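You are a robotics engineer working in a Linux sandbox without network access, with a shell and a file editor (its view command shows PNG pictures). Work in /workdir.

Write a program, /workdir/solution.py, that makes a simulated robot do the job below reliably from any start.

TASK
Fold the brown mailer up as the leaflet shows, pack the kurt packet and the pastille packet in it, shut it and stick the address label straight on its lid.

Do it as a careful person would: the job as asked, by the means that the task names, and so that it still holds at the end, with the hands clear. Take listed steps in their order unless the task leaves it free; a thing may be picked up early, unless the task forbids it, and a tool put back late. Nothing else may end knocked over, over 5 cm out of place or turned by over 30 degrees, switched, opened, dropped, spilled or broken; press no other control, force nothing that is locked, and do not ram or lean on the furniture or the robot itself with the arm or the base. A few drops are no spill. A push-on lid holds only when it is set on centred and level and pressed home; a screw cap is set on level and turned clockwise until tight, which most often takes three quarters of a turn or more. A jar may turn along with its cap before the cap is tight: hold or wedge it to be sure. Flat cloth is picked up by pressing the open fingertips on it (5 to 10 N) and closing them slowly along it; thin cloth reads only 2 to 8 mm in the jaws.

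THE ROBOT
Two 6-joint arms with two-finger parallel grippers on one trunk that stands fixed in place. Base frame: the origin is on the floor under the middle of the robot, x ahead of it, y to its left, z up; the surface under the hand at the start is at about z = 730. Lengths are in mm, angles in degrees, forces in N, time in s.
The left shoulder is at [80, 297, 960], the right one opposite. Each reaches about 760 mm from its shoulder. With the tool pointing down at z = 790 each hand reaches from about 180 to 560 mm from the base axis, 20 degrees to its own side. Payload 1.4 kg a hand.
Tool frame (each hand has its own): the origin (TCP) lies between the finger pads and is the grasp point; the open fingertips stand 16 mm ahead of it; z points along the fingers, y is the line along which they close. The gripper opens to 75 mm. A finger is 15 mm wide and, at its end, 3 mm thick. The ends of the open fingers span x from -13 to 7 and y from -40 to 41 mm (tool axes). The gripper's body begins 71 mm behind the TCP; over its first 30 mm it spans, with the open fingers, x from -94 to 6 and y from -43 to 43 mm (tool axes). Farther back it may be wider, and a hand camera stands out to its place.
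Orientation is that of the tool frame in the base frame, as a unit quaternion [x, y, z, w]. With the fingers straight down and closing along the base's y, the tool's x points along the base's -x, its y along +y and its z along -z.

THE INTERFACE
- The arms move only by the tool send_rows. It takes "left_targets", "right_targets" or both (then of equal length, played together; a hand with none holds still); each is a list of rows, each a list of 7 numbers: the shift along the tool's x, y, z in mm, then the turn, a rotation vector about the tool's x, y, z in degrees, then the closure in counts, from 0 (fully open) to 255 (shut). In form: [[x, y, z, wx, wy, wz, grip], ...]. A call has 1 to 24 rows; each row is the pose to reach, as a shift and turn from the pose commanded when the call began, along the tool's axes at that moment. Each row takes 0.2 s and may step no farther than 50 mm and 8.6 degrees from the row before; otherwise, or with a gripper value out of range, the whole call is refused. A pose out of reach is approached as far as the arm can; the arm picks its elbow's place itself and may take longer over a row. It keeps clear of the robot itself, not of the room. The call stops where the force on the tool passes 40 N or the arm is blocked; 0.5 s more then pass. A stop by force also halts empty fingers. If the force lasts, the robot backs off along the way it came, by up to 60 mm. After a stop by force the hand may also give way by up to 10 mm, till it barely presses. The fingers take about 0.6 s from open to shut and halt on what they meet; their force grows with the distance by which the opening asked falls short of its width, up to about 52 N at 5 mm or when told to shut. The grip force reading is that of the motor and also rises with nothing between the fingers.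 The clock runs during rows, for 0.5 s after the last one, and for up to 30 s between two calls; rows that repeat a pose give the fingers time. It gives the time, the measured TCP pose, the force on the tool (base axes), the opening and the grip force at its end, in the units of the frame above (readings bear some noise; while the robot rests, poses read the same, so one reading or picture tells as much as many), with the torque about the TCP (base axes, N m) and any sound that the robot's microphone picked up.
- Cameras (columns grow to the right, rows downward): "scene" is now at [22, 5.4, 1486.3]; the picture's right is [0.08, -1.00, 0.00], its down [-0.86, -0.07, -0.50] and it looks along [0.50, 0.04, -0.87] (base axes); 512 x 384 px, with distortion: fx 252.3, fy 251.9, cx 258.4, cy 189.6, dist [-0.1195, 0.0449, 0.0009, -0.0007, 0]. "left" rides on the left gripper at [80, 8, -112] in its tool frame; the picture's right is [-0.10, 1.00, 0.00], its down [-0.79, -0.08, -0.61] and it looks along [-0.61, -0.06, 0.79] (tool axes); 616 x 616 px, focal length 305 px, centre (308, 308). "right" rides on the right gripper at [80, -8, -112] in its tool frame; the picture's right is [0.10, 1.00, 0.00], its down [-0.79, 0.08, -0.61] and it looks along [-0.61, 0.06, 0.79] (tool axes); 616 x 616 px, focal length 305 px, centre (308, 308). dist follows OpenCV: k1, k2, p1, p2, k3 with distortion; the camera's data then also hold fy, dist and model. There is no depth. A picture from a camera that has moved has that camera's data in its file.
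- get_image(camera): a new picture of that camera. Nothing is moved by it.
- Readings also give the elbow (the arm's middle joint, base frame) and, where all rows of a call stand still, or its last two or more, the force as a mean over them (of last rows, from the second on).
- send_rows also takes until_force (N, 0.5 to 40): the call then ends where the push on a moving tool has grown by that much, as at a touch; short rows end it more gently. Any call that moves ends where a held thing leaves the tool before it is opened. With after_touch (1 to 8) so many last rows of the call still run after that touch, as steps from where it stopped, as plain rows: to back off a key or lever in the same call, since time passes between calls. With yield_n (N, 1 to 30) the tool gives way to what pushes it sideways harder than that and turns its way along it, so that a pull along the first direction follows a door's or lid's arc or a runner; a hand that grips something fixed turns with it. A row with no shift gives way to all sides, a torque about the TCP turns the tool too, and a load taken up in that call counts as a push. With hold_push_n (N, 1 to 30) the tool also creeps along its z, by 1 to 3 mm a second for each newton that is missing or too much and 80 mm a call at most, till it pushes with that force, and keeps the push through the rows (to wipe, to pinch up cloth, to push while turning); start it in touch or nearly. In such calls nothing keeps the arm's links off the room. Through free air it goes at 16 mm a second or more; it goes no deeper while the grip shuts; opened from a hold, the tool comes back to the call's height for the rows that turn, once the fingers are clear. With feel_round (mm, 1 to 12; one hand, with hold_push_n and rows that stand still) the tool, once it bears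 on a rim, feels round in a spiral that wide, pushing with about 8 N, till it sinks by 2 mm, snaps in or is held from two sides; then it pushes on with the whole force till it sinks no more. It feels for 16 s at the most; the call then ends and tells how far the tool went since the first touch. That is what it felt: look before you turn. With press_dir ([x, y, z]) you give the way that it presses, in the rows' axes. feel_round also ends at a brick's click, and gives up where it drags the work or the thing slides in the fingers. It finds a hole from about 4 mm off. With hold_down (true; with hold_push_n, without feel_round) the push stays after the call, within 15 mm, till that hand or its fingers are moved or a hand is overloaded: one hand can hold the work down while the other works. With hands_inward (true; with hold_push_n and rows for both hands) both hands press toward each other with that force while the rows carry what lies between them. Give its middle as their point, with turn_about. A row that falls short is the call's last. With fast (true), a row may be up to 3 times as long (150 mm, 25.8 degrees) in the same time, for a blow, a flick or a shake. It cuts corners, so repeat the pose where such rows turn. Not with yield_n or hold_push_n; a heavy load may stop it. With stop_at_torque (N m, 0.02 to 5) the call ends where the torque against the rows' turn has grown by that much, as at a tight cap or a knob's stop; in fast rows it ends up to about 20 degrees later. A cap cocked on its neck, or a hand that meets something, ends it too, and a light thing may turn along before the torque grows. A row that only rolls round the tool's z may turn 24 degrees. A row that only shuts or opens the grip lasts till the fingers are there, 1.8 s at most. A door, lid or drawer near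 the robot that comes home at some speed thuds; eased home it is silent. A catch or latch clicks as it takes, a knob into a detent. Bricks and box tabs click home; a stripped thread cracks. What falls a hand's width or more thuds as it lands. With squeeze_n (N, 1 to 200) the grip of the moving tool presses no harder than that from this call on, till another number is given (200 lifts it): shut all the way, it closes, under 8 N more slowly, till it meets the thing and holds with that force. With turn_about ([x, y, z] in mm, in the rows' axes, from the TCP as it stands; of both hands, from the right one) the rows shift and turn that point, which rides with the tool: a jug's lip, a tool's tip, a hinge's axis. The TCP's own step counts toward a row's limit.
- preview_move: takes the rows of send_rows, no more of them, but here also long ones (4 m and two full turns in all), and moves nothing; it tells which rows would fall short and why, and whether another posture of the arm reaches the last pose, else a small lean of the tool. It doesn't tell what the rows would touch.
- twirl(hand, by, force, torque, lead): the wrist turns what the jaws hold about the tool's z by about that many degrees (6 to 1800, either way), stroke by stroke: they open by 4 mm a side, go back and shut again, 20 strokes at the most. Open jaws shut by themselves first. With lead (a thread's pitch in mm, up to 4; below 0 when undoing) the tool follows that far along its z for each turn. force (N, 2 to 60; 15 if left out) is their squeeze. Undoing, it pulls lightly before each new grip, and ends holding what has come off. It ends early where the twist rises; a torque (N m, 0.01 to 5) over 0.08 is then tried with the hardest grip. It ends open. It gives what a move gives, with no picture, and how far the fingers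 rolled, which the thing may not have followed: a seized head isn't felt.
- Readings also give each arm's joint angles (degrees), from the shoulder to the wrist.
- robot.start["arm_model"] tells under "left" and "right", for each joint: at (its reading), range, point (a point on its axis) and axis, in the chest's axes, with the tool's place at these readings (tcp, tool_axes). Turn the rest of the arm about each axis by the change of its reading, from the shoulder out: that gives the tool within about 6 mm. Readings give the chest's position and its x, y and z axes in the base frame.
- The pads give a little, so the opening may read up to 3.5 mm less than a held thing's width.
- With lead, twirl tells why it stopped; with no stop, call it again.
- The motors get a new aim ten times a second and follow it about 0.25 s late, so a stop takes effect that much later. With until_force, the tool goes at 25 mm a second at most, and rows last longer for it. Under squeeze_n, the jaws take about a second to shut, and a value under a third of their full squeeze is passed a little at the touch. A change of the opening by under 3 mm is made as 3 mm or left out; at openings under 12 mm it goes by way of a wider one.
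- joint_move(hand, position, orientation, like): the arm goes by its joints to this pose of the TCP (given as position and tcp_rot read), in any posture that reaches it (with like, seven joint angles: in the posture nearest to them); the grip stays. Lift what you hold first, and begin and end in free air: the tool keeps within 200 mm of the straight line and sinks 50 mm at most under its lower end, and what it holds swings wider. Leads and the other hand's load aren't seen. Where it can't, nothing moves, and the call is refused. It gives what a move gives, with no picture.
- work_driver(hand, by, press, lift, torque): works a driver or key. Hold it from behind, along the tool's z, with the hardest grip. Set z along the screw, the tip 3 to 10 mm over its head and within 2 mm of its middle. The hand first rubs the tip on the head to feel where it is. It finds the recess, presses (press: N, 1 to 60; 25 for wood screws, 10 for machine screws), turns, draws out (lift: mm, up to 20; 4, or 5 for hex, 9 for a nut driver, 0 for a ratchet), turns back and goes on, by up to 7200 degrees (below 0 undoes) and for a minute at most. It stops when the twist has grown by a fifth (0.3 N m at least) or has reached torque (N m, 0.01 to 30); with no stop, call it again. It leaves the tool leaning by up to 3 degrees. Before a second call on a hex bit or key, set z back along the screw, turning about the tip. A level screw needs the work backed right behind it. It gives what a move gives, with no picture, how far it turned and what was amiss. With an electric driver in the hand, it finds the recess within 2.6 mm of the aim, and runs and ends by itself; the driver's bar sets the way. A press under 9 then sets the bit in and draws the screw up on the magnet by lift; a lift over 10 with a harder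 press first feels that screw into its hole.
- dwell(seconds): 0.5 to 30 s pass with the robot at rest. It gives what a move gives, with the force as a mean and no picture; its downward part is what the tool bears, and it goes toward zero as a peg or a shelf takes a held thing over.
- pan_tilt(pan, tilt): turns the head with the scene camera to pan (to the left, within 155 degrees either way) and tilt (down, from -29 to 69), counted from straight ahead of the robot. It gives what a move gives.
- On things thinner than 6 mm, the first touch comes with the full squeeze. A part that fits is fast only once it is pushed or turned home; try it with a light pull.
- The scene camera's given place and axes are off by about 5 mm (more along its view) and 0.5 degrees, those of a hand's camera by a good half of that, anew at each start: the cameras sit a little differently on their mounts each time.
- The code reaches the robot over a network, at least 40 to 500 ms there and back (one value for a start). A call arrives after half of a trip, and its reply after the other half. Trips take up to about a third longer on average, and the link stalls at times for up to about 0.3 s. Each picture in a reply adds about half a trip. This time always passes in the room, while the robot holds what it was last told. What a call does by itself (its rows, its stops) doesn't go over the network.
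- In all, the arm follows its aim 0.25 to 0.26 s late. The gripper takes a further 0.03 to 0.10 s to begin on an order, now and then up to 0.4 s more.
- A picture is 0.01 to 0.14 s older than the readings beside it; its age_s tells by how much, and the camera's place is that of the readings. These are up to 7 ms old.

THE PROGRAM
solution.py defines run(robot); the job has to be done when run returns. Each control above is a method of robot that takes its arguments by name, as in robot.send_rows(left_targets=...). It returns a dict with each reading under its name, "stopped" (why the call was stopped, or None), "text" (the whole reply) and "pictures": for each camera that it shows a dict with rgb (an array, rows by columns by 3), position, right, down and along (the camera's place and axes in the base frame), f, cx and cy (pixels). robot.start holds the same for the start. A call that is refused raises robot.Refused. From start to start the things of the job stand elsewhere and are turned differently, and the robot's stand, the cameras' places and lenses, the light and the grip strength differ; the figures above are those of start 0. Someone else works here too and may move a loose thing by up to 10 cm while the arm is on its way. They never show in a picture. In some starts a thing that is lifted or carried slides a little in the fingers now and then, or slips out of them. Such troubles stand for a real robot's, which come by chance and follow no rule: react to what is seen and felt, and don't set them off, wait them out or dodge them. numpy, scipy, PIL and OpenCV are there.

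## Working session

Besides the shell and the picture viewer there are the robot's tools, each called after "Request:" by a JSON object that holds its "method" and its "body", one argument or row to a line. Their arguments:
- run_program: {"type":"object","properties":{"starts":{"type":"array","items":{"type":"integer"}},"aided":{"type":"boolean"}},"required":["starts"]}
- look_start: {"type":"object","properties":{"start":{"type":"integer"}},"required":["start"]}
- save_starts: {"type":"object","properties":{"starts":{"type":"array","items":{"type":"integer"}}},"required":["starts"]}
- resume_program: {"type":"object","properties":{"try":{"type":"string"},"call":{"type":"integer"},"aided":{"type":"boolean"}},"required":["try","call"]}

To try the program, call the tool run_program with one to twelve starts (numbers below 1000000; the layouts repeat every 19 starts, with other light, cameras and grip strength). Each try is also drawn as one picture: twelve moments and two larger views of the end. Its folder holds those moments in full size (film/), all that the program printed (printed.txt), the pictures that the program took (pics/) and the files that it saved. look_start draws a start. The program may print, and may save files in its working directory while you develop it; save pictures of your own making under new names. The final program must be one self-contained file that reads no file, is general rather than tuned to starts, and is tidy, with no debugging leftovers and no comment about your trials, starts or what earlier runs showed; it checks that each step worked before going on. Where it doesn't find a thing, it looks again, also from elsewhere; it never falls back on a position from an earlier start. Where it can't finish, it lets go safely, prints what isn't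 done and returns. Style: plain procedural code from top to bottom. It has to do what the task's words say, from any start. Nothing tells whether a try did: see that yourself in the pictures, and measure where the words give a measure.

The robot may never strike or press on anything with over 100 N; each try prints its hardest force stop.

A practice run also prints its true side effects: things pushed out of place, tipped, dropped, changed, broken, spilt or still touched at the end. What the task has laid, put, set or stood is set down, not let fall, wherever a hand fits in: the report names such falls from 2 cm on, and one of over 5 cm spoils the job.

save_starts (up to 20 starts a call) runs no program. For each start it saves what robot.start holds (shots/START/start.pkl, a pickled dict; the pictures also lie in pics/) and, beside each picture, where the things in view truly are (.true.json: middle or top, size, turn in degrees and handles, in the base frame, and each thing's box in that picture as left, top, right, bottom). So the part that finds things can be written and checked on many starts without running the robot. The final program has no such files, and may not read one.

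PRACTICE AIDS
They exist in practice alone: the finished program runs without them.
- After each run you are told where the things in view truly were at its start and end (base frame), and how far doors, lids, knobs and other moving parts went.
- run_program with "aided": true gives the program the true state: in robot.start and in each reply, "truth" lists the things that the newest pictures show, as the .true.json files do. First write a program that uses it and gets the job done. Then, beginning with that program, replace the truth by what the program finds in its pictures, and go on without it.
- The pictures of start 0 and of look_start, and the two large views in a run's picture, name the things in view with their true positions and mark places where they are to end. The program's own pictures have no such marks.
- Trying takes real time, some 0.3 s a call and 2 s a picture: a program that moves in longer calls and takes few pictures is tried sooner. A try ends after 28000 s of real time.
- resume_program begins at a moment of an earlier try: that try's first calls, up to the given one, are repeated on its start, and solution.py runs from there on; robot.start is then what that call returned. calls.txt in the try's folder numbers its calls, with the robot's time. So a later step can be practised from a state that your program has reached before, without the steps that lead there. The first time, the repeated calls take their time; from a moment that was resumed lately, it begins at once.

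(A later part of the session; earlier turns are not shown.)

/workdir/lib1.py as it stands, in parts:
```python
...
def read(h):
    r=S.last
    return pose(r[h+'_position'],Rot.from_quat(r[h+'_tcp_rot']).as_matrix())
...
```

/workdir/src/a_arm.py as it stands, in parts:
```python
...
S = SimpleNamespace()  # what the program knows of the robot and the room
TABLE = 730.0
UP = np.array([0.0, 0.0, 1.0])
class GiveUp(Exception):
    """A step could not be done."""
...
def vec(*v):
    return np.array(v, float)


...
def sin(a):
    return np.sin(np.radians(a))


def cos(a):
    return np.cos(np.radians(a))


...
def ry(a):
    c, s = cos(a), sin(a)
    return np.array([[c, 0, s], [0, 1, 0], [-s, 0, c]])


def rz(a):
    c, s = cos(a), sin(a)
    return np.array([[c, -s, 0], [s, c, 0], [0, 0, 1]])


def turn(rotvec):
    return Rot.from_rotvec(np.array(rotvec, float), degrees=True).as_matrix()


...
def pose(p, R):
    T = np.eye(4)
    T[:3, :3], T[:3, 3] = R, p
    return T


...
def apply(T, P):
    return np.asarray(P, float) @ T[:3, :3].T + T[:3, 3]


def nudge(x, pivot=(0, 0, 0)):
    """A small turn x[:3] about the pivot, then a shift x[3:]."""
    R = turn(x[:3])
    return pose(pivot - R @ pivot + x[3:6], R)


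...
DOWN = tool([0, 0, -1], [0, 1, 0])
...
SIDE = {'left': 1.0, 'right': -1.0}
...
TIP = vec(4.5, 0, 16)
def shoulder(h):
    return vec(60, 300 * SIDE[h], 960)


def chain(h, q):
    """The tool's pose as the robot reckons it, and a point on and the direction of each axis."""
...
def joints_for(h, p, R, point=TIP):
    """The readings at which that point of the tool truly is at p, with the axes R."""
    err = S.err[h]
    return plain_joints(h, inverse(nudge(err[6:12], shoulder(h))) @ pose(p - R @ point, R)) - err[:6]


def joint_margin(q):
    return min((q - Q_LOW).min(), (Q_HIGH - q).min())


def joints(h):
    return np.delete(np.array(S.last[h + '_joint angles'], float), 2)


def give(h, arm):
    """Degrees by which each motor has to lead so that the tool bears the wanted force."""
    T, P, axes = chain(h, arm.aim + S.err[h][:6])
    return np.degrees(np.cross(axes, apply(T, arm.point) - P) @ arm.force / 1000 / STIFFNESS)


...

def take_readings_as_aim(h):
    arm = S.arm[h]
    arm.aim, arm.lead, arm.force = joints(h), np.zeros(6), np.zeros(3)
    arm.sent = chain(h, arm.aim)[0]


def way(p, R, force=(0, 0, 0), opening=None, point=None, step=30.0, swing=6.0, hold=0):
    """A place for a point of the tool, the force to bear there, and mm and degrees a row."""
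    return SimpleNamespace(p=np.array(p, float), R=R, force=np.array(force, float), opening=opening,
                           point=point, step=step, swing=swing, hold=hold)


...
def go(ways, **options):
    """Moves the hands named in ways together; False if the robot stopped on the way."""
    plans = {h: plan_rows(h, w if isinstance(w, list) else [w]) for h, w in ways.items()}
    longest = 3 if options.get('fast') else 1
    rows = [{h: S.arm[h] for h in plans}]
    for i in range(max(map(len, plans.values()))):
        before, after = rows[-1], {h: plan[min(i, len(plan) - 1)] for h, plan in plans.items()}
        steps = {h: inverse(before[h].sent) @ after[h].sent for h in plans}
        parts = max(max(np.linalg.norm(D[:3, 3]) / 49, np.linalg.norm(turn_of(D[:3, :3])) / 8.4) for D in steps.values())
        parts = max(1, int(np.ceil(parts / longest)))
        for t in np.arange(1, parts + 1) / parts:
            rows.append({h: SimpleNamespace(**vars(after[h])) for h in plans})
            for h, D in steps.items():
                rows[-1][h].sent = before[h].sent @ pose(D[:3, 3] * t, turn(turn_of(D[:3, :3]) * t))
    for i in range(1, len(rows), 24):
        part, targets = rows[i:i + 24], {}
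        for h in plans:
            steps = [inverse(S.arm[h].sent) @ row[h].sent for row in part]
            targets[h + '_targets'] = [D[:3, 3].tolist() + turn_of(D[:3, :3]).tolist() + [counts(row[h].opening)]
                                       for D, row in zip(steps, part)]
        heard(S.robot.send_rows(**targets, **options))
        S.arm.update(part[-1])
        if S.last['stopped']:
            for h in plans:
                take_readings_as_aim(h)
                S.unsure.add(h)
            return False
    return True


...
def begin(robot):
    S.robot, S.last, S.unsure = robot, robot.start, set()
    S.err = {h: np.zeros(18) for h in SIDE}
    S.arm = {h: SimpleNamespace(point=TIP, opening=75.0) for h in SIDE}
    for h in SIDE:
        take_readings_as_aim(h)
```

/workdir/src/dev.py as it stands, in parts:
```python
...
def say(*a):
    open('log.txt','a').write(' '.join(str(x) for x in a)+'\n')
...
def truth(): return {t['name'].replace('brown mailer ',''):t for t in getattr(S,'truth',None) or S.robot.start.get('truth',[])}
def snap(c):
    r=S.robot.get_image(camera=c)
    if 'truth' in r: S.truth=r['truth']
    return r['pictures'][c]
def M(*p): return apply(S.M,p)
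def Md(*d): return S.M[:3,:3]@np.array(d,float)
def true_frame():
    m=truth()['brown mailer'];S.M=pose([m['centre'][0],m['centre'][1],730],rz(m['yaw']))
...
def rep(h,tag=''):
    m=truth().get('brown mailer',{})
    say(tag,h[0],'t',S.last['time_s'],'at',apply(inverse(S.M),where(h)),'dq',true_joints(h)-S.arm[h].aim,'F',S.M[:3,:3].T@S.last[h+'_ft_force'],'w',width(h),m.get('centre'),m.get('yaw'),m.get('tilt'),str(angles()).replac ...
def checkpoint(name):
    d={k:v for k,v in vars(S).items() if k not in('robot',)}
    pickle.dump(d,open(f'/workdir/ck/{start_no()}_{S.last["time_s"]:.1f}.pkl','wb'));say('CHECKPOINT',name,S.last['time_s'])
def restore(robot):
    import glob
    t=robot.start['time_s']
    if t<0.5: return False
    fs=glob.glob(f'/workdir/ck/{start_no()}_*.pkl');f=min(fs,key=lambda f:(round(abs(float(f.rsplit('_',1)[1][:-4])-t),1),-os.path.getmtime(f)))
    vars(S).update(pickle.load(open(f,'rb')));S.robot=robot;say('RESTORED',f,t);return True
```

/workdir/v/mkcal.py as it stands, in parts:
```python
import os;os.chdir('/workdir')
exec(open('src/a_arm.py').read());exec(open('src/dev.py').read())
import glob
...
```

```bash
cd /workdir; for d in $(ls -d runs/* | tail -1); do echo $d; cat $d/log.txt; done
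```

```text
runs/016_start54
RESTORED /workdir/ck/54_56.7.pkl 57.0
['brown mailer', 'kurt packet', 'inside', 'pastille packet', 'address label', 'label feeder', 'left front ear', 'right inner wall', 'left inner wall', 'left wall top', 'left outer wall', 'front wall', 'right wall top', 'right outer wall', 'right front ear', 'right back ear']
pinned r t 64.3 at [24.4 20.5  8.4] dq [ 0.5 -1.1  1.1 -1.1 -0.8  0.9] F [ 1.   1.6 19.2] w 0.0 [441.0, 25.0, 731.0] -105.0 0 {F: 10, iR: 17}
  TEXT 69.3 ["left hand out of reach, approached as far as the arm can: row 18 (row 18: the arm would meet the robot's body; short by 13.0 mm and 8.0 degrees)"]
under l t 71.9 at [ -80.3 -150.5   67.1] dq [ -0.1 -39.2   0.4  45.6   7.1  20.4] F [-0.2 -6.8  1.9] w 0.0 [441.0, 25.0, 731.0] -105.0 0 {F: 10, iR: 17}
cmd 35 extra 0 l t 73.9 at [ -85.5 -134.1   89. ] dq [ -2.3 -31.7  -3.3  41.6   6.   18.5] F [ 2.6 -0.4 -5.6] w 0.0 [441.0, 25.0, 731.0] -105.0 0 {F: 10, iR: 17}
    pin r t 73.9 at [24.3 20.6  8.4] dq [ 0.5 -1.1  1.1 -1.1 -0.8  0.8] F [-0.   1.3 21.2] w 0.0 [441.0, 25.0, 731.0] -105.0 0 {F: 10, iR: 17}
cmd 60 extra 25 l t 75.5 at [ -85.3 -105.6  110.8] dq [ -3.9 -31.6  -4.9  37.5   6.7  15.1] F [ 2.  -0.3 -3.5] w 0.0 [441.0, 25.0, 731.0] -105.0 0 {F: 10, iR: 17}
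    pin r t 75.5 at [24.3 20.6  8.4] dq [ 0.5 -1.1  1.1 -1.1 -0.8  0.8] F [-0.6  1.3 20.7] w 0.0 [441.0, 25.0, 731.0] -105.0 0 {F: 10, iR: 17}
cmd 85 extra 50 l t 77.1 at [-89.  -75.7 138.9] dq [ -5.2 -31.4  -6.4  32.3   9.   11.9] F [ 1.4 -1.1 -3.6] w 0.0 [441.0, 25.0, 731.0] -105.0 0 {F: 10, iR: 17}
    pin r t 77.1 at [24.3 20.6  8.4] dq [ 0.5 -1.1  1.1 -1.1 -0.8  0.8] F [-0.   0.9 20.2] w 0.0 [441.0, 25.0, 731.0] -105.0 0 {F: 10, iR: 17}
cmd 110 extra 75 l t 78.7 at [-91.2 -47.8 172.5] dq [ -6.1 -31.2  -7.6  25.3  11.2   9. ] F [ 1.6 -2.4 -1.9] w 0.0 [441.0, 25.0, 731.0] -105.0 0 {F: 10, iR: 17}
    pin r t 78.7 at [24.3 20.6  8.4] dq [ 0.5 -1.1  1.1 -1.1 -0.8  0.8] F [-0.3  1.  21.4] w 0.0 [441.0, 25.0, 731.0] -105.0 0 {F: 10, iR: 17}
cmd 135 extra 100 l t 80.3 at [-95.6 -25.  207.8] dq [ -7.1 -31.   -9.   19.1  12.9   5.8] F [ 1.2 -1.3 -2.7] w 0.0 [441.0, 25.0, 731.0] -105.0 0 {F: 10, iR: 17}
    pin r t 80.3 at [24.3 20.6  8.4] dq [ 0.5 -1.1  1.1 -1.1 -0.8  0.8] F [-0.5  0.8 20.6] w 0.0 [441.0, 25.0, 731.0] -105.0 0 {F: 10, iR: 17}
cmd 160 extra 125 l t 81.9 at [-99.3  -6.6 246. ] dq [ -8.1 -30.8 -10.3  12.6  14.    2.6] F [ 0.5 -1.7 -2.6] w 0.0 [441.0, 25.0, 731.0] -105.0 0 {F: 10, iR: 17}
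    pin r t 81.9 at [24.3 20.6  8.4] dq [ 0.5 -1.1  1.1 -1.1 -0.8  0.8] F [-0.9  0.9 21.1] w 0.0 [441.0, 25.0, 731.0] -105.0 0 {F: 10, iR: 17}
cmd 185 extra 150 l t 83.3 at [-103.1    6.2  281.8] dq [ -8.7 -30.5 -11.9   7.1  15.4  -0. ] F [ 0.8 -3.1 -2.4] w 0.0 [441.0, 25.0, 731.0] -105.0 0 {F: 10, iR: 17}
    pin r t 83.3 at [24.3 20.6  8.4] dq [ 0.5 -1.1  1.1 -1.1 -0.8  0.8] F [ 0.1 -0.1 20.8] w 0.0 [441.0, 25.0, 731.0] -105.0 0 {F: 10, iR: 17}
cmd 210 extra 175 l t 84.7 at [-106.7   11.8  293.5] dq [ -9.2 -30.4 -13.3   6.9  16.   -1.7] F [ 0.2 -3.  -2.4] w 0.0 [441.0, 25.0, 731.0] -105.0 0 {F: 10, iR: 17}
    pin r t 84.7 at [24.3 20.6  8.4] dq [ 0.5 -1.1  1.1 -1.1 -0.8  0.8] F [ 0.4  0.8 21.5] w 0.0 [441.0, 25.0, 731.0] -105.0 0 {F: 10, iR: 17}
cmd 235 extra 200 l t 86.1 at [-111.3   17.2  304.8] dq [ -9.9 -30.2 -14.6   6.8  16.4  -3.3] F [ 0.4 -2.8 -2.2] w 0.0 [441.0, 25.0, 731.0] -105.0 0 {F: 10, iR: 17}
    pin r t 86.1 at [24.3 20.6  8.4] dq [ 0.5 -1.1  1.1 -1.1 -0.8  0.8] F [ 0.9  1.3 21.8] w 0.0 [441.0, 25.0, 731.0] -105.0 0 {F: 10, iR: 17}
cmd 260 extra 225 l t 87.5 at [-115.6   23.1  316.9] dq [-10.4 -29.9 -16.4   7.   17.2  -4.5] F [ 0.6 -4.2 -1.3] w 0.0 [441.0, 25.0, 731.0] -105.0 0 {F: 10, iR: 17}
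    pin r t 87.5 at [24.3 20.6  8.4] dq [ 0.5 -1.1  1.1 -1.1 -0.8  0.8] F [ 0.6  1.6 21.1] w 0.0 [441.0, 25.0, 731.0] -105.0 0 {F: 10, iR: 17}
cmd 285 extra 250 l t 88.9 at [-120.3   27.7  327.1] dq [-11.  -29.8 -17.9   7.4  17.7  -6.2] F [ 1.3 -2.  -2.5] w 0.0 [441.0, 25.0, 731.0] -105.0 0 {F: 10, iR: 17}
    pin r t 88.9 at [24.3 20.6  8.4] dq [ 0.5 -1.1  1.1 -1.1 -0.8  0.8] F [ 0.5  1.3 20.4] w 0.0 [441.0, 25.0, 731.0] -105.0 0 {F: 10, iR: 17}
cmd 310 extra 275 l t 90.3 at [-123.6   32.3  340.1] dq [-11.3 -29.6 -19.5   7.5  18.6  -7.8] F [ 0.8 -1.5 -3.9] w 0.0 [441.0, 25.0, 731.0] -105.0 0 {F: 10, iR: 17}
    pin r t 90.3 at [24.3 20.6  8.4] dq [ 0.5 -1.1  1.1 -1.1 -0.8  0.8] F [ 1.2 -0.1 21.6] w 0.0 [441.0, 25.0, 731.0] -105.0 0 {F: 10, iR: 17}
cmd 335 extra 300 l t 91.7 at [-126.6   36.5  349.4] dq [-11.8 -29.4 -21.    8.   18.8  -8.9] F [ 1.5  0.5 -4.7] w 0.0 [441.0, 25.0, 731.0] -105.0 0 {F: 10, iR: 17}
    pin r t 91.7 at [24.3 20.6  8.4] dq [ 0.5 -1.1  1.1 -1.1 -0.8  0.8] F [-0.   0.5 19.9] w 0.0 [441.0, 25.0, 731.0] -105.0 0 {F: 10, iR: 17}
cmd 360 extra 325 l t 93.1 at [-129.8   40.4  362.9] dq [-12.1 -29.2 -22.7   8.1  19.6 -10.5] F [ 0.7 -0.3 -4.1] w 0.0 [441.0, 25.0, 731.0] -105.0 0 {F: 10, iR: 17}
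    pin r t 93.1 at [24.3 20.6  8.4] dq [ 0.5 -1.1  1.1 -1.1 -0.8  0.8] F [ 0.1  1.7 20.9] w 0.0 [441.0, 25.0, 731.0] -105.0 0 {F: 10, iR: 17}
RELEASED from 9 l t 97.3 at [ -89.3 -154.1   74.2] dq [ -0.6 -37.8  -0.5  46.8   7.9  20.8] F [ 2.6  2.4 -5.5] w 0.0 [441.0, 25.0, 731.0] -105.0 0 {F: 10, iR: 17}
cmd 34 extra 0 l t 100.2 at [ -85.2 -133.7   90.3] dq [ -2.4 -32.   -3.4  41.9   5.8  18.4] F [ 3.2  1.1 -5. ] w 0.0 [441.0, 25.0, 731.0] -105.0 0 {F: 10, iR: 17}
    pin r t 100.2 at [24.8 20.3  8. ] dq [ 0.5 -1.1  1.2 -1.1 -0.8  0.7] F [ 0.7  0.3 20.8] w 0.0 [441.0, 25.0, 731.0] -105.0 0 {F: 10, iR: 17}
cmd 59 extra 25 l t 101.8 at [ -85.2 -108.2  109.6] dq [ -3.6 -31.8  -4.8  38.1   7.   15.5] F [ 2.1 -1.6 -2.3] w 0.0 [441.0, 25.0, 731.0] -105.0 0 {F: 10, iR: 17}
    pin r t 101.8 at [24.8 20.3  8. ] dq [ 0.5 -1.1  1.2 -1.1 -0.8  0.7] F [ 0.9  2.1 19.5] w 0.0 [441.0, 25.0, 731.0] -105.0 0 {F: 10, iR: 17}
cmd 84 extra 50 l t 103.4 at [-88.1 -75.  140.6] dq [ -4.9 -31.5  -5.9  31.    9.4  12.2] F [ 0.4 -3.6 -1.1] w 0.0 [441.0, 25.0, 731.0] -105.0 0 {F: 10, iR: 17}
    pin r t 103.4 at [24.8 20.3  8. ] dq [ 0.5 -1.1  1.2 -1.1 -0.8  0.7] F [ 0.5  0.8 21. ] w 0.0 [441.0, 25.0, 731.0] -105.0 0 {F: 10, iR: 17}
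cmd 109 extra 75 l t 105.0 at [-91.4 -48.3 172.7] dq [ -6.2 -31.4  -7.3  25.   11.    8.9] F [ 1.  -2.7 -0.8] w 0.0 [441.0, 25.0, 731.0] -105.0 0 {F: 10, iR: 17}
    pin r t 105.0 at [24.8 20.3  8. ] dq [ 0.5 -1.1  1.2 -1.1 -0.8  0.7] F [ 1.2  0.6 20.6] w 0.0 [441.0, 25.0, 731.0] -105.0 0 {F: 10, iR: 17}
cmd 134 extra 100 l t 106.5 at [-96.3 -24.7 208.8] dq [ -7.3 -31.1  -8.9  18.8  12.7   6. ] F [ 0.9 -3.  -2.6] w 0.0 [441.0, 25.0, 731.0] -105.0 0 {F: 10, iR: 17}
    pin r t 106.5 at [24.8 20.3  8. ] dq [ 0.5 -1.1  1.2 -1.1 -0.8  0.7] F [ 0.6  0.7 21. ] w 0.0 [441.0, 25.0, 731.0] -105.0 0 {F: 10, iR: 17}
cmd 159 extra 125 l t 108.1 at [-100.3   -6.9  245.3] dq [ -8.2 -30.9 -10.3  12.9  14.    2.9] F [ 0.1 -3.1 -2.6] w 0.0 [441.0, 26.0, 731.0] -105.0 0 {F: 10, iR: 17}
    pin r t 108.1 at [24.8 20.3  8. ] dq [ 0.5 -1.1  1.2 -1.1 -0.8  0.7] F [ 0.5  0.3 20.7] w 0.0 [441.0, 26.0, 731.0] -105.0 0 {F: 10, iR: 17}
cmd 184 extra 150 l t 109.5 at [-103.5    6.1  282.8] dq [ -8.7 -30.7 -12.    7.4  15.5   0.1] F [ 0.3 -3.5 -1.9] w 0.0 [441.0, 26.0, 731.0] -105.0 0 {F: 10, iR: 17}
    pin r t 109.5 at [24.8 20.3  8. ] dq [ 0.5 -1.1  1.2 -1.1 -0.8  0.7] F [ 0.5  1.1 20.1] w 0.0 [441.0, 26.0, 731.0] -105.0 0 {F: 10, iR: 17}
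cmd 209 extra 175 l t 110.9 at [-106.6   12.4  296.2] dq [ -9.1 -30.5 -13.6   7.   16.3  -1.6] F [ 1.2 -3.6 -1.4] w 0.0 [441.0, 26.0, 731.0] -105.0 0 {F: 10, iR: 17}
    pin r t 110.9 at [24.8 20.3  8. ] dq [ 0.5 -1.1  1.2 -1.1 -0.8  0.7] F [ 0.9  0.2 20.8] w 0.0 [441.0, 26.0, 731.0] -105.0 0 {F: 10, iR: 17}
cmd 234 extra 200 l t 112.3 at [-111.1   17.3  305.7] dq [ -9.8 -30.3 -14.8   7.1  16.6  -3. ] F [-0.4 -3.6 -0.9] w 0.0 [441.0, 26.0, 731.0] -105.0 0 {F: 10, iR: 17}
    pin r t 112.3 at [24.8 20.3  8. ] dq [ 0.5 -1.1  1.2 -1.1 -0.8  0.7] F [ 0.3  0.7 20.8] w 0.0 [441.0, 26.0, 731.0] -105.0 0 {F: 10, iR: 17}
cmd 259 extra 225 l t 113.7 at [-117.2   22.2  317.1] dq [-10.5 -30.1 -16.2   7.   17.4  -4.6] F [-0.  -3.  -2.5] w 0.0 [441.0, 26.0, 731.0] -105.0 0 {F: 10, iR: 17}
    pin r t 113.7 at [24.8 20.3  8. ] dq [ 0.5 -1.1  1.2 -1.1 -0.8  0.7] F [ 1.5  0.3 20.1] w 0.0 [441.0, 26.0, 731.0] -105.0 0 {F: 10, iR: 17}
cmd 284 extra 250 l t 115.1 at [-119.8   26.9  326.9] dq [-10.9 -30.  -17.8   7.6  17.7  -6. ] F [ 0.7 -1.4 -2.4] w 0.0 [441.0, 26.0, 731.0] -105.0 0 {F: 10, iR: 17}
    pin r t 115.1 at [24.8 20.3  8. ] dq [ 0.5 -1.1  1.2 -1.1 -0.8  0.7] F [ 1.   0.6 21. ] w 0.0 [441.0, 26.0, 731.0] -105.0 0 {F: 10, iR: 17}
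cmd 309 extra 275 l t 116.5 at [-123.8   31.6  338.7] dq [-11.4 -29.8 -19.3   7.8  18.3  -7.6] F [ 0.6 -1.5 -3.4] w 0.0 [441.0, 26.0, 731.0] -105.0 0 {F: 10, iR: 17}
    pin r t 116.5 at [24.8 20.3  8. ] dq [ 0.5 -1.1  1.2 -1.1 -0.8  0.7] F [ 0.2  1.  19.3] w 0.0 [441.0, 26.0, 731.0] -105.0 0 {F: 10, iR: 17}
cmd 334 extra 300 l t 117.9 at [-126.2   35.3  350.8] dq [-11.6 -29.6 -20.8   7.7  19.1  -9. ] F [ 2.   0.  -3.7] w 0.0 [441.0, 26.0, 731.0] -105.0 0 {F: 10, iR: 17}
    pin r t 117.9 at [24.8 20.3  8. ] dq [ 0.5 -1.1  1.2 -1.1 -0.8  0.7] F [ 1.1  0.8 19.5] w 0.0 [441.0, 26.0, 731.0] -105.0 0 {F: 10, iR: 17}
cmd 359 extra 325 l t 119.3 at [-129.7   39.8  362.5] dq [-12.  -29.3 -22.6   8.1  19.8 -10.4] F [ 1.4 -0.8 -4.2] w 0.0 [441.0, 26.0, 731.0] -105.0 0 {F: 10, iR: 17}
    pin r t 119.3 at [24.8 20.3  8. ] dq [ 0.5 -1.1  1.2 -1.1 -0.8  0.7] F [ 0.6  0.3 20.2] w 0.0 [441.0, 26.0, 731.0] -105.0 0 {F: 10, iR: 17}
RELEASED from 9 l t 123.5 at [ -87.4 -157.2   73.1] dq [  0.1 -38.   -0.2  46.9   8.   21.4] F [ 3.   1.4 -5.5] w 0.0 [441.0, 26.0, 731.0] -105.0 0 {F: 10, iR: 17}
cmd 34 extra 0 l t 127.1 at [ -84.4 -135.3   88.7] dq [ -1.9 -31.8  -3.2  41.7   6.2  18.8] F [ 3.2 -0.1 -5.7] w 0.0 [441.0, 26.0, 731.0] -105.0 0 {F: 10, iR: 17}
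    pin r t 127.1 at [24.6 20.   8. ] dq [ 0.5 -1.1  1.2 -1.1 -0.9  0.7] F [ 0.6  1.6 21. ] w 0.0 [441.0, 26.0, 731.0] -105.0 0 {F: 10, iR: 17}
cmd 59 extra 25 l t 128.7 at [ -86.8 -108.3  108. ] dq [ -3.9 -31.5  -4.7  37.9   6.9  15.4] F [ 1.2 -1.9 -3.4] w 0.0 [441.0, 26.0, 731.0] -105.0 0 {F: 10, iR: 17}
    pin r t 128.7 at [24.6 20.   8. ] dq [ 0.5 -1.1  1.2 -1.1 -0.9  0.7] F [ 0.8  1.2 20.6] w 0.0 [441.0, 26.0, 731.0] -105.0 0 {F: 10, iR: 17}
cmd 84 extra 50 l t 130.3 at [-89.5 -76.2 138. ] dq [ -5.2 -31.3  -6.1  31.8   9.1  12.2] F [ 1.8 -1.6 -3.7] w 0.0 [441.0, 26.0, 731.0] -105.0 0 {F: 10, iR: 17}
    pin r t 130.3 at [24.6 20.   8. ] dq [ 0.5 -1.1  1.2 -1.1 -0.9  0.7] F [ 0.5  1.  21. ] w 0.0 [441.0, 26.0, 731.0] -105.0 0 {F: 10, iR: 17}
cmd 109 extra 75 l t 131.9 at [-91.9 -48.3 171.4] dq [ -6.4 -31.2  -7.3  25.   10.7   8.8] F [ 1.6 -2.5 -2.2] w 0.0 [441.0, 26.0, 731.0] -105.0 0 {F: 10, iR: 17}
    pin r t 131.9 at [24.6 20.   8. ] dq [ 0.5 -1.1  1.2 -1.1 -0.9  0.7] F [ 0.2  0.1 21.5] w 0.0 [441.0, 26.0, 731.0] -105.0 0 {F: 10, iR: 17}
cmd 134 extra 100 l t 133.5 at [-96.6 -25.3 206.7] dq [ -7.4 -31.   -8.9  19.2  12.5   5.7] F [ 0.3 -1.1 -2.9] w 0.0 [441.0, 26.0, 731.0] -105.0 0 {F: 10, iR: 17}
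    pin r t 133.5 at [24.6 20.   8. ] dq [ 0.5 -1.1  1.2 -1.1 -0.9  0.7] F [ 0.6  0.7 20.7] w 0.0 [441.0, 26.0, 731.0] -105.0 0 {F: 10, iR: 17}
cmd 159 extra 125 l t 135.1 at [-100.9   -6.3  244.6] dq [ -8.4 -30.8 -10.5  13.3  13.8   2.6] F [ 2.  -1.1 -3.3] w 0.0 [441.0, 26.0, 731.0] -105.0 0 {F: 10, iR: 17}
    pin r t 135.1 at [24.6 20.   8. ] dq [ 0.5 -1.1  1.2 -1.1 -0.9  0.7] F [ 0.2  0.7 20.7] w 0.0 [441.0, 26.0, 731.0] -105.0 0 {F: 10, iR: 17}
cmd 184 extra 150 l t 136.5 at [-104.6    5.4  278.3] dq [ -8.8 -30.5 -11.8   7.8  15.5  -0.1] F [ 2.  -1.8 -3.5] w 0.0 [441.0, 26.0, 731.0] -105.0 0 {F: 10, iR: 17}
    pin r t 136.5 at [24.6 20.   8. ] dq [ 0.5 -1.1  1.2 -1.1 -0.9  0.7] F [ 1.1  0.4 20.6] w 0.0 [441.0, 26.0, 731.0] -105.0 0 {F: 10, iR: 17}
cmd 209 extra 175 l t 137.9 at [-109.2   11.8  291.7] dq [ -9.5 -30.4 -13.3   7.3  16.   -1.4] F [ 0.1 -1.2 -3. ] w 0.0 [441.0, 26.0, 731.0] -105.0 0 {F: 10, iR: 17}
    pin r t 137.9 at [24.6 20.   8. ] dq [ 0.5 -1.1  1.2 -1.1 -0.9  0.7] F [ 0.9  0.2 20.7] w 0.0 [441.0, 26.0, 731.0] -105.0 0 {F: 10, iR: 17}
cmd 234 extra 200 l t 139.3 at [-112.9   17.7  304.4] dq [-10.  -30.1 -14.8   7.1  16.7  -3.1] F [ 0.9 -1.8 -2.1] w 0.0 [441.0, 26.0, 731.0] -105.0 0 {F: 10, iR: 17}
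    pin r t 139.3 at [24.6 20.1  8. ] dq [ 0.5 -1.1  1.2 -1.1 -0.9  0.6] F [ 1.   0.4 20.8] w 0.0 [441.0, 26.0, 731.0] -105.0 0 {F: 10, iR: 17}
cmd 259 extra 225 l t 140.7 at [-115.7   22.6  314.6] dq [-10.4 -29.9 -16.3   7.4  17.2  -4.6] F [ 0.8 -1.8 -2.9] w 0.0 [441.0, 26.0, 731.0] -105.0 0 {F: 10, iR: 17}
    pin r t 140.7 at [24.6 20.1  8. ] dq [ 0.5 -1.1  1.2 -1.1 -0.9  0.6] F [ 0.6  0.4 20.3] w 0.0 [441.0, 26.0, 731.0] -105.0 0 {F: 10, iR: 17}
cmd 284 extra 250 l t 142.1 at [-120.8   26.5  324.9] dq [-11.  -29.8 -17.4   7.   17.7  -6.1] F [ 0.2 -1.3 -3. ] w 0.0 [441.0, 26.0, 731.0] -105.0 0 {F: 10, iR: 17}
    pin r t 142.1 at [24.6 20.1  8. ] dq [ 0.5 -1.1  1.2 -1.1 -0.9  0.6] F [-0.1  1.  21.2] w 0.0 [441.0, 26.0, 731.0] -105.0 0 {F: 10, iR: 17}
cmd 309 extra 275 l t 143.4 at [-123.9   31.6  339.4] dq [-11.3 -29.6 -19.2   7.1  18.6  -7.6] F [ 0.8 -1.9 -3.2] w 0.0 [441.0, 26.0, 731.0] -105.0 0 {F: 10, iR: 17}
    pin r t 143.4 at [24.6 20.1  8. ] dq [ 0.5 -1.1  1.2 -1.1 -0.9  0.6] F [ 0.4  0.4 19.1] w 0.0 [441.0, 26.0, 731.0] -105.0 0 {F: 10, iR: 17}
cmd 334 extra 300 l t 144.8 at [-126.8   35.8  350.7] dq [-11.7 -29.4 -20.8   7.4  19.1  -9.1] F [ 1.5 -1.8 -3.6] w 0.0 [441.0, 26.0, 731.0] -105.0 0 {F: 10, iR: 17}
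    pin r t 144.8 at [24.6 20.1  8. ] dq [ 0.5 -1.1  1.2 -1.1 -0.9  0.6] F [ 1.3  0.  21. ] w 0.0 [441.0, 26.0, 731.0] -105.0 0 {F: 10, iR: 17}
cmd 359 extra 324 l t 146.2 at [-130.8   39.2  361.4] dq [-11.9 -29.3 -22.4   8.   20.1 -10.5] F [ 1.5 -0.  -4.5] w 0.0 [441.0, 26.0, 731.0] -105.0 0 {F: 10, iR: 17}
    pin r t 146.2 at [24.6 20.1  8. ] dq [ 0.5 -1.1  1.2 -1.1 -0.9  0.6] F [ 0.2  0.4 20.3] w 0.0 [441.0, 26.0, 731.0] -105.0 0 {F: 10, iR: 17}
RELEASED from 9 l t 150.4 at [ -90.1 -156.8   74.7] dq [  0.  -38.5   0.   47.    8.7  21.4] F [-0.8  0.3 -3.7] w 0.0 [441.0, 26.0, 731.0] -105.0 0 {F: 10, iR: 17}
cmd 34 extra 0 l t 153.2 at [ -85.2 -135.7   89.9] dq [ -2.  -32.2  -3.4  42.5   6.2  18.7] F [ 1.5 -1.4 -6.1] w 0.0 [441.0, 26.0, 731.0] -105.0 0 {F: 10, iR: 17}
    pin r t 153.2 at [24.6 20.1  8. ] dq [ 0.5 -1.1  1.2 -1.1 -0.9  0.6] F [ 0.   0.2 20. ] w 0.0 [441.0, 26.0, 731.0] -105.0 0 {F: 10, iR: 17}
cmd 59 extra 25 l t 154.8 at [ -85.8 -108.9  111. ] dq [ -3.7 -32.4  -4.8  38.7   6.9  15.5] F [ 2.7 -0.8 -4. ] w 0.0 [441.0, 26.0, 731.0] -105.0 0 {F: 10, iR: 17}
    pin r t 154.8 at [24.6 20.1  8. ] dq [ 0.5 -1.1  1.2 -1.1 -0.9  0.6] F [ 0.7  0.3 20.9] w 0.0 [441.0, 26.0, 731.0] -105.0 0 {F: 10, iR: 17}
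cmd 84 extra 50 l t 156.4 at [-89.5 -76.3 141.2] dq [ -5.2 -32.1  -5.9  31.9   9.1  11.9] F [ 1.  -3.5 -3.2] w 0.0 [441.0, 26.0, 731.0] -105.0 0 {F: 10, iR: 17}
    pin r t 156.4 at [24.6 20.1  8. ] dq [ 0.5 -1.1  1.2 -1.1 -0.9  0.6] F [ 1.2  0.8 19.8] w 0.0 [441.0, 26.0, 731.0] -105.0 0 {F: 10, iR: 17}
cmd 109 extra 75 l t 158.0 at [-91.6 -47.  175.9] dq [ -6.5 -31.8  -7.9  26.1  10.6   8.8] F [ 0.9 -2.7 -0.1] w 0.0 [441.0, 26.0, 731.0] -105.0 0 {F: 10, iR: 17}
    pin r t 158.0 at [24.6 20.1  8. ] dq [ 0.5 -1.1  1.2 -1.1 -0.9  0.6] F [ 0.2  1.3 19.9] w 0.0 [441.0, 26.0, 731.0] -105.0 0 {F: 10, iR: 17}
cmd 134 extra 100 l t 159.6 at [-95.2 -24.7 211.8] dq [ -7.2 -31.7  -9.2  19.6  12.6   5.9] F [-0.2 -3.3 -1.1] w 0.0 [441.0, 26.0, 731.0] -105.0 0 {F: 10, iR: 17}
    pin r t 159.6 at [24.6 20.1  8. ] dq [ 0.5 -1.1  1.2 -1.1 -0.9  0.6] F [ 1.2  0.9 19.9] w 0.0 [441.0, 26.0, 731.0] -105.0 0 {F: 10, iR: 17}
cmd 159 extra 125 l t 161.2 at [-99.4  -6.5 251. ] dq [ -8.  -31.5 -10.6  13.1  14.3   2.8] F [ 0.1 -5.  -0.9] w 0.0 [441.0, 26.0, 731.0] -105.0 0 {F: 10, iR: 17}
    pin r t 161.2 at [24.6 20.1  8. ] dq [ 0.5 -1.1  1.2 -1.1 -0.9  0.6] F [ 0.9  1.2 20.5] w 0.0 [441.0, 26.0, 731.0] -105.0 0 {F: 10, iR: 17}
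cmd 184 extra 150 l t 162.6 at [-102.9    4.2  285.5] dq [ -8.4 -31.3 -11.7   7.3  15.9  -0.2] F [ 0.1 -4.5 -1.5] w 0.0 [441.0, 26.0, 731.0] -105.0 0 {F: 10, iR: 17}
    pin r t 162.6 at [24.6 20.1  8. ] dq [ 0.5 -1.1  1.2 -1.1 -0.9  0.6] F [ 0.1  0.5 20.5] w 0.0 [441.0, 26.0, 731.0] -105.0 0 {F: 10, iR: 17}
cmd 209 extra 175 l t 164.0 at [-106.    10.5  298.2] dq [ -8.8 -31.  -13.4   7.2  16.7  -1.6] F [-0.1 -5.1 -0.9] w 0.0 [441.0, 26.0, 731.0] -105.0 0 {F: 10, iR: 17}
    pin r t 164.0 at [24.6 20.1  8. ] dq [ 0.5 -1.1  1.2 -1.1 -0.9  0.6] F [ 0.4 -0.1 20.6] w 0.0 [441.0, 26.0, 731.0] -105.0 0 {F: 10, iR: 17}
cmd 234 extra 200 l t 165.4 at [-109.5   15.1  309.6] dq [ -9.3 -30.9 -14.5   6.7  17.2  -3.1] F [-1.1 -3.8 -2.1] w 0.0 [441.0, 26.0, 731.0] -105.0 0 {F: 10, iR: 17}
    pin r t 165.4 at [24.4 20.2  8.5] dq [ 0.5 -1.2  1.3 -1.2 -0.9  0.6] F [-0.4  2.4 21.2] w 0.0 [441.0, 26.0, 731.0] -105.0 0 {F: 10, iR: 17}
cmd 259 extra 225 l t 166.8 at [-113.5   21.   320.8] dq [ -9.9 -30.6 -16.3   7.2  17.7  -4.8] F [-0.1 -3.5 -1.2] w 0.0 [441.0, 26.0, 731.0] -105.0 0 {F: 10, iR: 17}
    pin r t 166.8 at [24.4 20.2  8.5] dq [ 0.5 -1.2  1.3 -1.2 -0.9  0.6] F [-1.2  1.8 20.6] w 0.0 [441.0, 26.0, 731.0] -105.0 0 {F: 10, iR: 17}
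cmd 284 extra 250 l t 168.2 at [-119.5   26.3  332.1] dq [-10.9 -30.4 -17.8   7.3  17.6  -6.3] F [ 1.  -2.8 -2.2] w 0.0 [441.0, 26.0, 731.0] -105.0 0 {F: 10, iR: 17}
    pin r t 168.2 at [24.4 20.2  8.5] dq [ 0.5 -1.2  1.3 -1.2 -0.9  0.6] F [-0.   1.3 20. ] w 0.0 [441.0, 26.0, 731.0] -105.0 0 {F: 10, iR: 17}
cmd 309 extra 275 l t 169.5 at [-124.    30.7  344. ] dq [-11.3 -30.3 -19.4   7.6  18.6  -7.6] F [-0.3 -4.4 -2.6] w 0.0 [441.0, 26.0, 731.0] -105.0 0 {F: 10, iR: 17}
    pin r t 169.5 at [24.4 20.2  8.5] dq [ 0.5 -1.2  1.3 -1.2 -0.9  0.6] F [-0.7  1.2 20.5] w 0.0 [441.0, 26.0, 731.0] -105.0 0 {F: 10, iR: 17}
cmd 334 extra 300 l t 170.9 at [-128.    35.2  355.8] dq [-11.8 -30.  -21.1   7.8  19.2  -9. ] F [ 0.5 -4.  -3.3] w 0.0 [441.0, 26.0, 731.0] -105.0 0 {F: 10, iR: 17}
    pin r t 170.9 at [24.4 20.2  8.5] dq [ 0.5 -1.2  1.3 -1.2 -0.9  0.6] F [-0.9  1.9 20.3] w 0.0 [441.0, 26.0, 731.0] -105.0 0 {F: 10, iR: 17}
cmd 359 extra 325 l t 172.3 at [-130.4   38.8  366.6] dq [-12.  -29.8 -22.6   8.   19.7 -10.4] F [ 1.  -1.8 -3.5] w 0.0 [441.0, 26.0, 731.0] -105.0 0 {F: 10, iR: 17}
    pin r t 172.3 at [24.4 20.2  8.5] dq [ 0.5 -1.2  1.3 -1.2 -0.9  0.6] F [-0.5  0.4 20.1] w 0.0 [441.0, 26.0, 731.0] -105.0 0 {F: 10, iR: 17}
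RELEASED from 9 l t 176.5 at [ -87.2 -155.5   75. ] dq [  0.3 -38.1  -0.6  47.3   8.5  21.4] F [ 2.7  0.8 -5.5] w 0.0 [441.0, 26.0, 731.0] -105.0 0 {F: 10, iR: 17}
cmd 34 extra 0 l t 179.3 at [ -85.4 -133.7   90.3] dq [ -2.2 -31.9  -3.6  42.2   6.2  18.5] F [ 3.6 -0.9 -6.5] w 0.0 [441.0, 26.0, 731.0] -105.0 0 {F: 10, iR: 17}
    pin r t 179.3 at [24.4 20.2  8.5] dq [ 0.5 -1.2  1.3 -1.2 -0.9  0.6] F [ 0.3  1.4 19.8] w 0.0 [441.0, 26.0, 731.0] -105.0 0 {F: 10, iR: 17}
cmd 59 extra 25 l t 180.9 at [ -87.6 -106.5  110.1] dq [ -4.1 -31.7  -4.8  37.8   7.   15.2] F [ 0.6 -0.7 -3.6] w 0.0 [441.0, 26.0, 731.0] -105.0 0 {F: 10, iR: 17}
    pin r t 180.9 at [24.4 20.2  8.5] dq [ 0.5 -1.2  1.3 -1.2 -0.9  0.6] F [-0.3  1.7 20.6] w 0.0 [441.0, 26.0, 731.0] -105.0 0 {F: 10, iR: 17}
cmd 84 extra 50 l t 182.5 at [-88.5 -75.4 139.8] dq [ -5.1 -31.5  -6.4  32.2   9.1  12.1] F [ 1.4 -1.6 -2.2] w 0.0 [441.0, 26.0, 731.0] -105.0 0 {F: 10, iR: 17}
    pin r t 182.5 at [24.4 20.2  8.5] dq [ 0.5 -1.2  1.3 -1.2 -0.9  0.6] F [-0.2  2.1 20.2] w 0.0 [441.0, 26.0, 731.0] -105.0 0 {F: 10, iR: 17}
cmd 109 extra 75 l t 184.1 at [-93.3 -46.7 173.3] dq [ -6.7 -31.2  -7.7  25.4  10.7   8.9] F [ 0.6 -2.6 -1.7] w 0.0 [441.0, 26.0, 731.0] -105.0 0 {F: 10, iR: 17}
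    pin r t 184.1 at [24.4 20.2  8.5] dq [ 0.5 -1.2  1.3 -1.2 -0.9  0.6] F [ 0.2  1.5 20.5] w 0.0 [441.0, 26.0, 731.0] -105.0 0 {F: 10, iR: 17}
cmd 134 extra 100 l t 185.7 at [-96.9 -24.3 207.8] dq [ -7.7 -31.1  -9.1  19.4  12.    5.6] F [ 0.8 -3.6 -2.3] w 0.0 [441.0, 26.0, 731.0] -105.0 0 {F: 10, iR: 17}
    pin r t 185.7 at [24.4 20.3  8.5] dq [ 0.5 -1.2  1.3 -1.2 -0.9  0.5] F [ 0.   1.8 20.5] w 0.0 [441.0, 26.0, 731.0] -105.0 0 {F: 10, iR: 17}
cmd 159 extra 125 l t 187.3 at [-100.1   -5.7  248.2] dq [ -8.2 -30.9 -10.5  12.6  14.1   2.7] F [ 0.8 -2.9 -1.3] w 0.0 [441.0, 26.0, 731.0] -105.0 0 {F: 10, iR: 17}
    pin r t 187.3 at [24.4 20.3  8.5] dq [ 0.5 -1.2  1.3 -1.2 -0.9  0.5] F [-0.   0.8 20.6] w 0.0 [441.0, 26.0, 731.0] -105.0 0 {F: 10, iR: 17}
cmd 184 extra 150 l t 188.7 at [-104.1    7.2  282.5] dq [ -8.9 -30.6 -12.3   7.8  15.3   0.2] F [ 1.5 -3.1 -1.8] w 0.0 [441.0, 26.0, 731.0] -105.0 0 {F: 10, iR: 17}
    pin r t 188.7 at [24.4 20.3  8.5] dq [ 0.5 -1.2  1.3 -1.2 -0.9  0.5] F [ 0.3  0.9 19.8] w 0.0 [441.0, 26.0, 731.0] -105.0 0 {F: 10, iR: 17}
cmd 209 extra 175 l t 190.1 at [-107.1   12.   294. ] dq [ -9.1 -30.4 -13.6   7.5  16.4  -1.5] F [ 0.4 -1.8 -2.6] w 0.0 [441.0, 26.0, 731.0] -105.0 0 {F: 10, iR: 17}
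    pin r t 190.1 at [24.4 20.3  8.5] dq [ 0.5 -1.2  1.3 -1.2 -0.9  0.5] F [-0.2  2.8 20.6] w 0.0 [441.0, 26.0, 731.0] -105.0 0 {F: 10, iR: 17}
cmd 234 extra 200 l t 191.5 at [-111.    17.1  305.3] dq [ -9.7 -30.3 -14.8   7.2  16.8  -3.1] F [-0.1 -4.1 -2. ] w 0.0 [441.0, 26.0, 731.0] -105.0 0 {F: 10, iR: 17}
    pin r t 191.5 at [24.4 20.3  8.5] dq [ 0.5 -1.2  1.3 -1.2 -0.9  0.5] F [-1.4  0.7 21.1] w 0.0 [441.0, 26.0, 731.0] -105.0 0 {F: 10, iR: 17}
cmd 259 extra 225 l t 192.9 at [-114.3   21.7  316.3] dq [-10.2 -30.1 -16.1   7.   17.2  -4.8] F [ 0.6 -2.4 -2.2] w 0.0 [441.0, 26.0, 731.0] -105.0 0 {F: 10, iR: 17}
    pin r t 192.9 at [24.4 20.3  8.5] dq [ 0.5 -1.2  1.3 -1.2 -0.9  0.5] F [-0.6  1.5 21.2] w 0.0 [441.0, 26.0, 731.0] -105.0 0 {F: 10, iR: 17}
cmd 284 extra 250 l t 194.3 at [-117.9   27.3  330.3] dq [-10.5 -29.8 -18.    7.   18.2  -6. ] F [ 1.  -4.6 -1.3] w 0.0 [441.0, 26.0, 731.0] -105.0 0 {F: 10, iR: 17}
    pin r t 194.3 at [24.4 20.3  8.5] dq [ 0.5 -1.2  1.3 -1.2 -0.9  0.5] F [ 0.   1.5 20.3] w 0.0 [441.0, 26.0, 731.0] -105.0 0 {F: 10, iR: 17}
cmd 309 extra 275 l t 195.7 at [-123.3   31.5  339.7] dq [-11.2 -29.7 -19.3   7.4  18.7  -7.8] F [ 1.2 -2.1 -3.5] w 0.0 [441.0, 26.0, 731.0] -105.0 0 {F: 10, iR: 17}
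    pin r t 195.7 at [24.4 20.3  8.5] dq [ 0.5 -1.2  1.3 -1.2 -0.9  0.5] F [-0.7  1.4 20. ] w 0.0 [441.0, 26.0, 731.0] -105.0 0 {F: 10, iR: 17}
cmd 334 extra 300 l t 197.1 at [-126.8   35.2  349.2] dq [-11.7 -29.5 -20.6   7.5  19.   -8.9] F [ 0.7  0.7 -3.7] w 0.0 [441.0, 26.0, 731.0] -105.0 0 {F: 10, iR: 17}
    pin r t 197.1 at [24.4 20.3  8.5] dq [ 0.5 -1.2  1.3 -1.2 -0.9  0.5] F [-0.5  1.  20.1] w 0.0 [441.0, 26.0, 731.0] -105.0 0 {F: 10, iR: 17}
cmd 359 extra 325 l t 198.5 at [-131.1   38.5  361.5] dq [-12.  -29.4 -22.1   7.6  19.9 -10.7] F [ 1.  -1.3 -4. ] w 0.0 [441.0, 26.0, 731.0] -105.0 0 {F: 10, iR: 17}
    pin r t 198.5 at [24.4 20.3  8.5] dq [ 0.5 -1.2  1.3 -1.2 -0.9  0.5] F [ 0.2  1.7 20.7] w 0.0 [441.0, 26.0, 731.0] -105.0 0 {F: 10, iR: 17}
RELEASED from 9 l t 202.7 at [ -87.8 -157.3   73.6] dq [  0.1 -38.2  -0.2  47.1   8.1  21.4] F [ 3.4  1.2 -5.7] w 0.0 [441.0, 26.0, 731.0] -105.0 0 {F: 10, iR: 17}
CHECKPOINT swept 203.6
```

```bash
cd /workdir; python3 - <<'EOF'
s=open('src/a_arm.py').read()
s=s.replace('''def take_readings_as_aim(h):''','''def balls(h, q, opening):
    """Balls (x, y, z, radius) that stand for the fingers (the first six), the hand and the forearm."""
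    T, P, _ = chain(h, q + S.err[h][:6])
    y = opening / 2
    hand = [(x, s * (y + dy), z, r) for x, dy, z, r in ((4, 1, 13, 3), (-5, 3, -8, 11), (-16, 4, -35, 18)) for s in (1, -1)]
    hand += [(x, 25 * s, -82, 21) for x in (-15, -73) for s in (1, -1)]
    hand += [(-44, 0, -115, 35), (-44, 0, -165, 35), (20, 0, -118, 14), (50, 0, -118, 14), (80, 0, -116, 24)]
    hand = np.array(hand, float)
    arm = [P[4], P[3]] + [P[2] + (P[3] - P[2]) * t for t in (0, 0.25, 0.5, 0.75)]
    middles = apply(nudge(S.err[h][6:12], shoulder(h)), np.vstack([apply(T, hand[:, :3]), arm]))
    return np.column_stack([middles, np.r_[hand[:, 3], [38] * len(arm)]])


def gap_to_block(B, low, high):
    return (np.linalg.norm(np.maximum(np.maximum(low - B[:, :3], B[:, :3] - high), 0), axis=1) - B[:, 3]).min()


def gap_between(A, B):
    return (np.linalg.norm(A[:, None, :3] - B[None, :, :3], axis=2) - A[:, None, 3] - B[None, :, 3]).min()


def room(h, p, R, opening=0.0, point=TIP, others=None):
    """Millimetres to spare in this pose: to the joints' ends, the robot's stand, the table, other balls."""
    q = joints_for(h, p, R, point)
    B = balls(h, q, opening)
    spare = [4 * (joint_margin(q) - 3), gap_to_block(B, vec(-300, -400, 805), vec(168, 400, 897)) - 20,
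             2 * ((B[6:, 2] - B[6:, 3]).min() - TABLE - 8)]
    return min(spare if others is None else spare + [gap_between(B, others) - 15])


def lean(heading, angle, roll=0.0):
    """A tool whose top leans by angle toward heading; at roll 0 the camera is on that side too."""
    return rz(heading + 180) @ ry(-angle) @ rz(roll) @ DOWN


def take_readings_as_aim(h):''')
s=s.replace('''        S.arm.update(part[-1])
''','''        S.arm.update(part[-1])
        if 'out of reach' in S.last['text']:
            raise GiveUp('short')
''')
open('src/a_arm.py','w').write(s)
EOF
cat > v/t1.py <<'EOF'
import os;os.chdir('/workdir')
exec(open('src/a_arm.py').read());exec(open('src/dev.py').read())
S.err={h:np.zeros(18) for h in SIDE}
S.M=pose([441,25,730],rz(-105))
print(lean(180,0),lean(90,30)[:,2],lean(90,30)[:,0])
def at(a,r): return M(-40,-64-r*cos(a),1.5+r*sin(a))
for hd in (110,125,140,155,170):
  for an in (30,40,50):
    print(hd,an,[int(min(room('left',p,lean(hd,an,ro)) for p in [M(-40,-138,0),at(40,50),at(90,50),at(170,50)])) for ro in range(-150,181,30)])
EOF
python3 v/t1.py
```

```text
[[-1.  0.  0.]
 [ 0.  1.  0.]
 [ 0.  0. -1.]] [-0.  -0.5 -0.9] [ 0.   0.9 -0.5]
110 30 [-216, -182, -49, 22, 51, 61, 28, 10, 12, 33, 32, -74]
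110 40 [-212, -180, -47, 7, 30, 41, 26, 5, 6, 14, -10, -70]
110 50 [-215, -171, -43, -23, 1, -9, 5, 5, 0, -24, -53, -79]
125 30 [-240, -105, 0, 17, 41, 30, 4, -4, 6, 33, -21, -160]
125 40 [-236, -102, -26, -6, 14, 27, 0, -12, -4, 12, -21, -159]
125 50 [-228, -95, -58, -40, -20, -9, 5, -12, -13, -24, -53, -165]
140 30 [-165, -33, -9, 11, 35, 5, -12, -11, 6, 14, -103, -247]
140 40 [-164, -43, -29, -10, 8, 2, -16, -23, -7, -24, -104, -247]
140 50 [-161, -58, -58, -41, -27, -16, -14, -22, -35, -51, -106, -248]
155 30 [-92, -27, -11, 10, 10, -13, -21, -11, 14, -49, -189, -226]
155 40 [-94, -48, -34, -15, 2, -13, -24, -24, -19, -49, -189, -228]
155 50 [-99, -58, -55, -38, -24, -19, -24, -39, -58, -58, -186, -231]
170 30 [-37, -25, -6, 15, -8, -23, -21, -2, 1, -133, -259, -152]
170 40 [-58, -49, -31, -12, -15, -19, -24, -17, -23, -135, -259, -156]
170 50 [-58, -58, -54, -37, -23, -14, -21, -36, -54, -132, -252, -165]
```

```bash
cd /workdir; cat > exp.py <<'EOF'
def campic(h,tag):
    S.pics.append((tag,h,joints(h),give(h,S.arm[h]),S.last[h+'_ft_force'],S.last[h+'_ft_torque'],snap(h),truth()['brown mailer'] if 'brown mailer' in truth() else None));pickle.dump(S.pics,open('flex.pkl','wb'))
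def work():
    snap('scene');true_frame();S.pics=[]
    h='right';R=lean(-100,22);p=M(30,25,3)
    go({h:[way(p+UP*60,R,opening=0,point=TIP,step=45,swing=8),way(p+UP*8,R,hold=2)]});campic(h,'above')
    go({h:way(p-UP*2,R,step=3,hold=2)});campic(h,'touch');rep(h,'touch')
    for f in(8,16,24,18):
        go({h:way(p,R,force=-UP*f,hold=3)});campic(h,f);rep(h,'pin %d'%f)
    snap('scene');checkpoint('pinned')
    h='left';out=Md(0,-1,0);R=turn(Md(-1,0,0)*-32)@lean(80,17);sg=np.sign(R[:,1]@out);pt=vec(4.5,sg*38.5,16);say('room',room(h,M(-40,-138,0),R,75,pt),R[:,2])
    def at(a,r): return M(-40,-64-r*cos(a)-3*sin(a),1.5+r*sin(a)-3*cos(a))
    go({h:[way(M(-40,-135,60),R,opening=75,point=pt,step=45,swing=8),way(M(-40,-135,8),R,hold=1),way(M(-40,-133,0),R,step=4,hold=1),way(M(-40,-116,0),R,step=5,hold=1)]});rep(h,'under')
    a=10;F=0
    for goal in(60,90,120,150):
        for k in range(6):
            now=truth()['front wall']['now']
            if now>goal-3: break
            if k: F=min(14,F+(a-now)*.17)
            a0=a;a=min(goal,now+22)
            go({h:[way(at(t,50),R,force=Md(0,sin(t),cos(t))*F,step=8,hold=int(t==a)) for t in np.linspace(a0,a,3)[1:]]});rep(h,'cmd %d F %.1f'%(a,F))
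            if truth()['front wall']['now']<15: raise GiveUp('missed')
        rep('right','   pin');c=truth()['front wall']['now'];back=max(15,c*.5-15)
        go({h:[way(at(t,50),R,step=12) for t in np.linspace(c,back,5)]+[way(at(back,50),R,hold=2)]});rep(h,'RELEASED from %d'%c)
        a=truth()['front wall']['now'];F=0
        if goal==60:
            go({h:way(at(back,85),R)});R=lean(120,36,-15)
            go({h:[way(at(back,85),R,opening=0,point=TIP,hold=2),way(at(back,50),R,step=15)]})
        go({h:way(at(a,50),R,step=12)})
    snap('scene');checkpoint('swept')
def run(robot):
    begin(robot);restore(robot)
    try: work()
    except GiveUp as e: say('GAVE UP',e)
EOF
cat src/a_arm.py src/dev.py exp.py > solution.py; python3 - <<'EOF'
import os;os.chdir('/workdir')
exec(open('src/a_arm.py').read());exec(open('src/dev.py').read())
S.err={h:np.zeros(18) for h in SIDE}
S.M=pose([441,25,730],rz(-105))
h='left';out=Md(0,-1,0);R=turn(Md(-1,0,0)*-32)@lean(80,17);sg=np.sign(R[:,1]@out);pt=vec(4.5,sg*38.5,16);print('room',room(h,M(-40,-138,0),R,75,pt),R[:,2]*100)
EOF
```

```text
room 29.99551247703738 [ 43.5 -41.8 -79.7]
```

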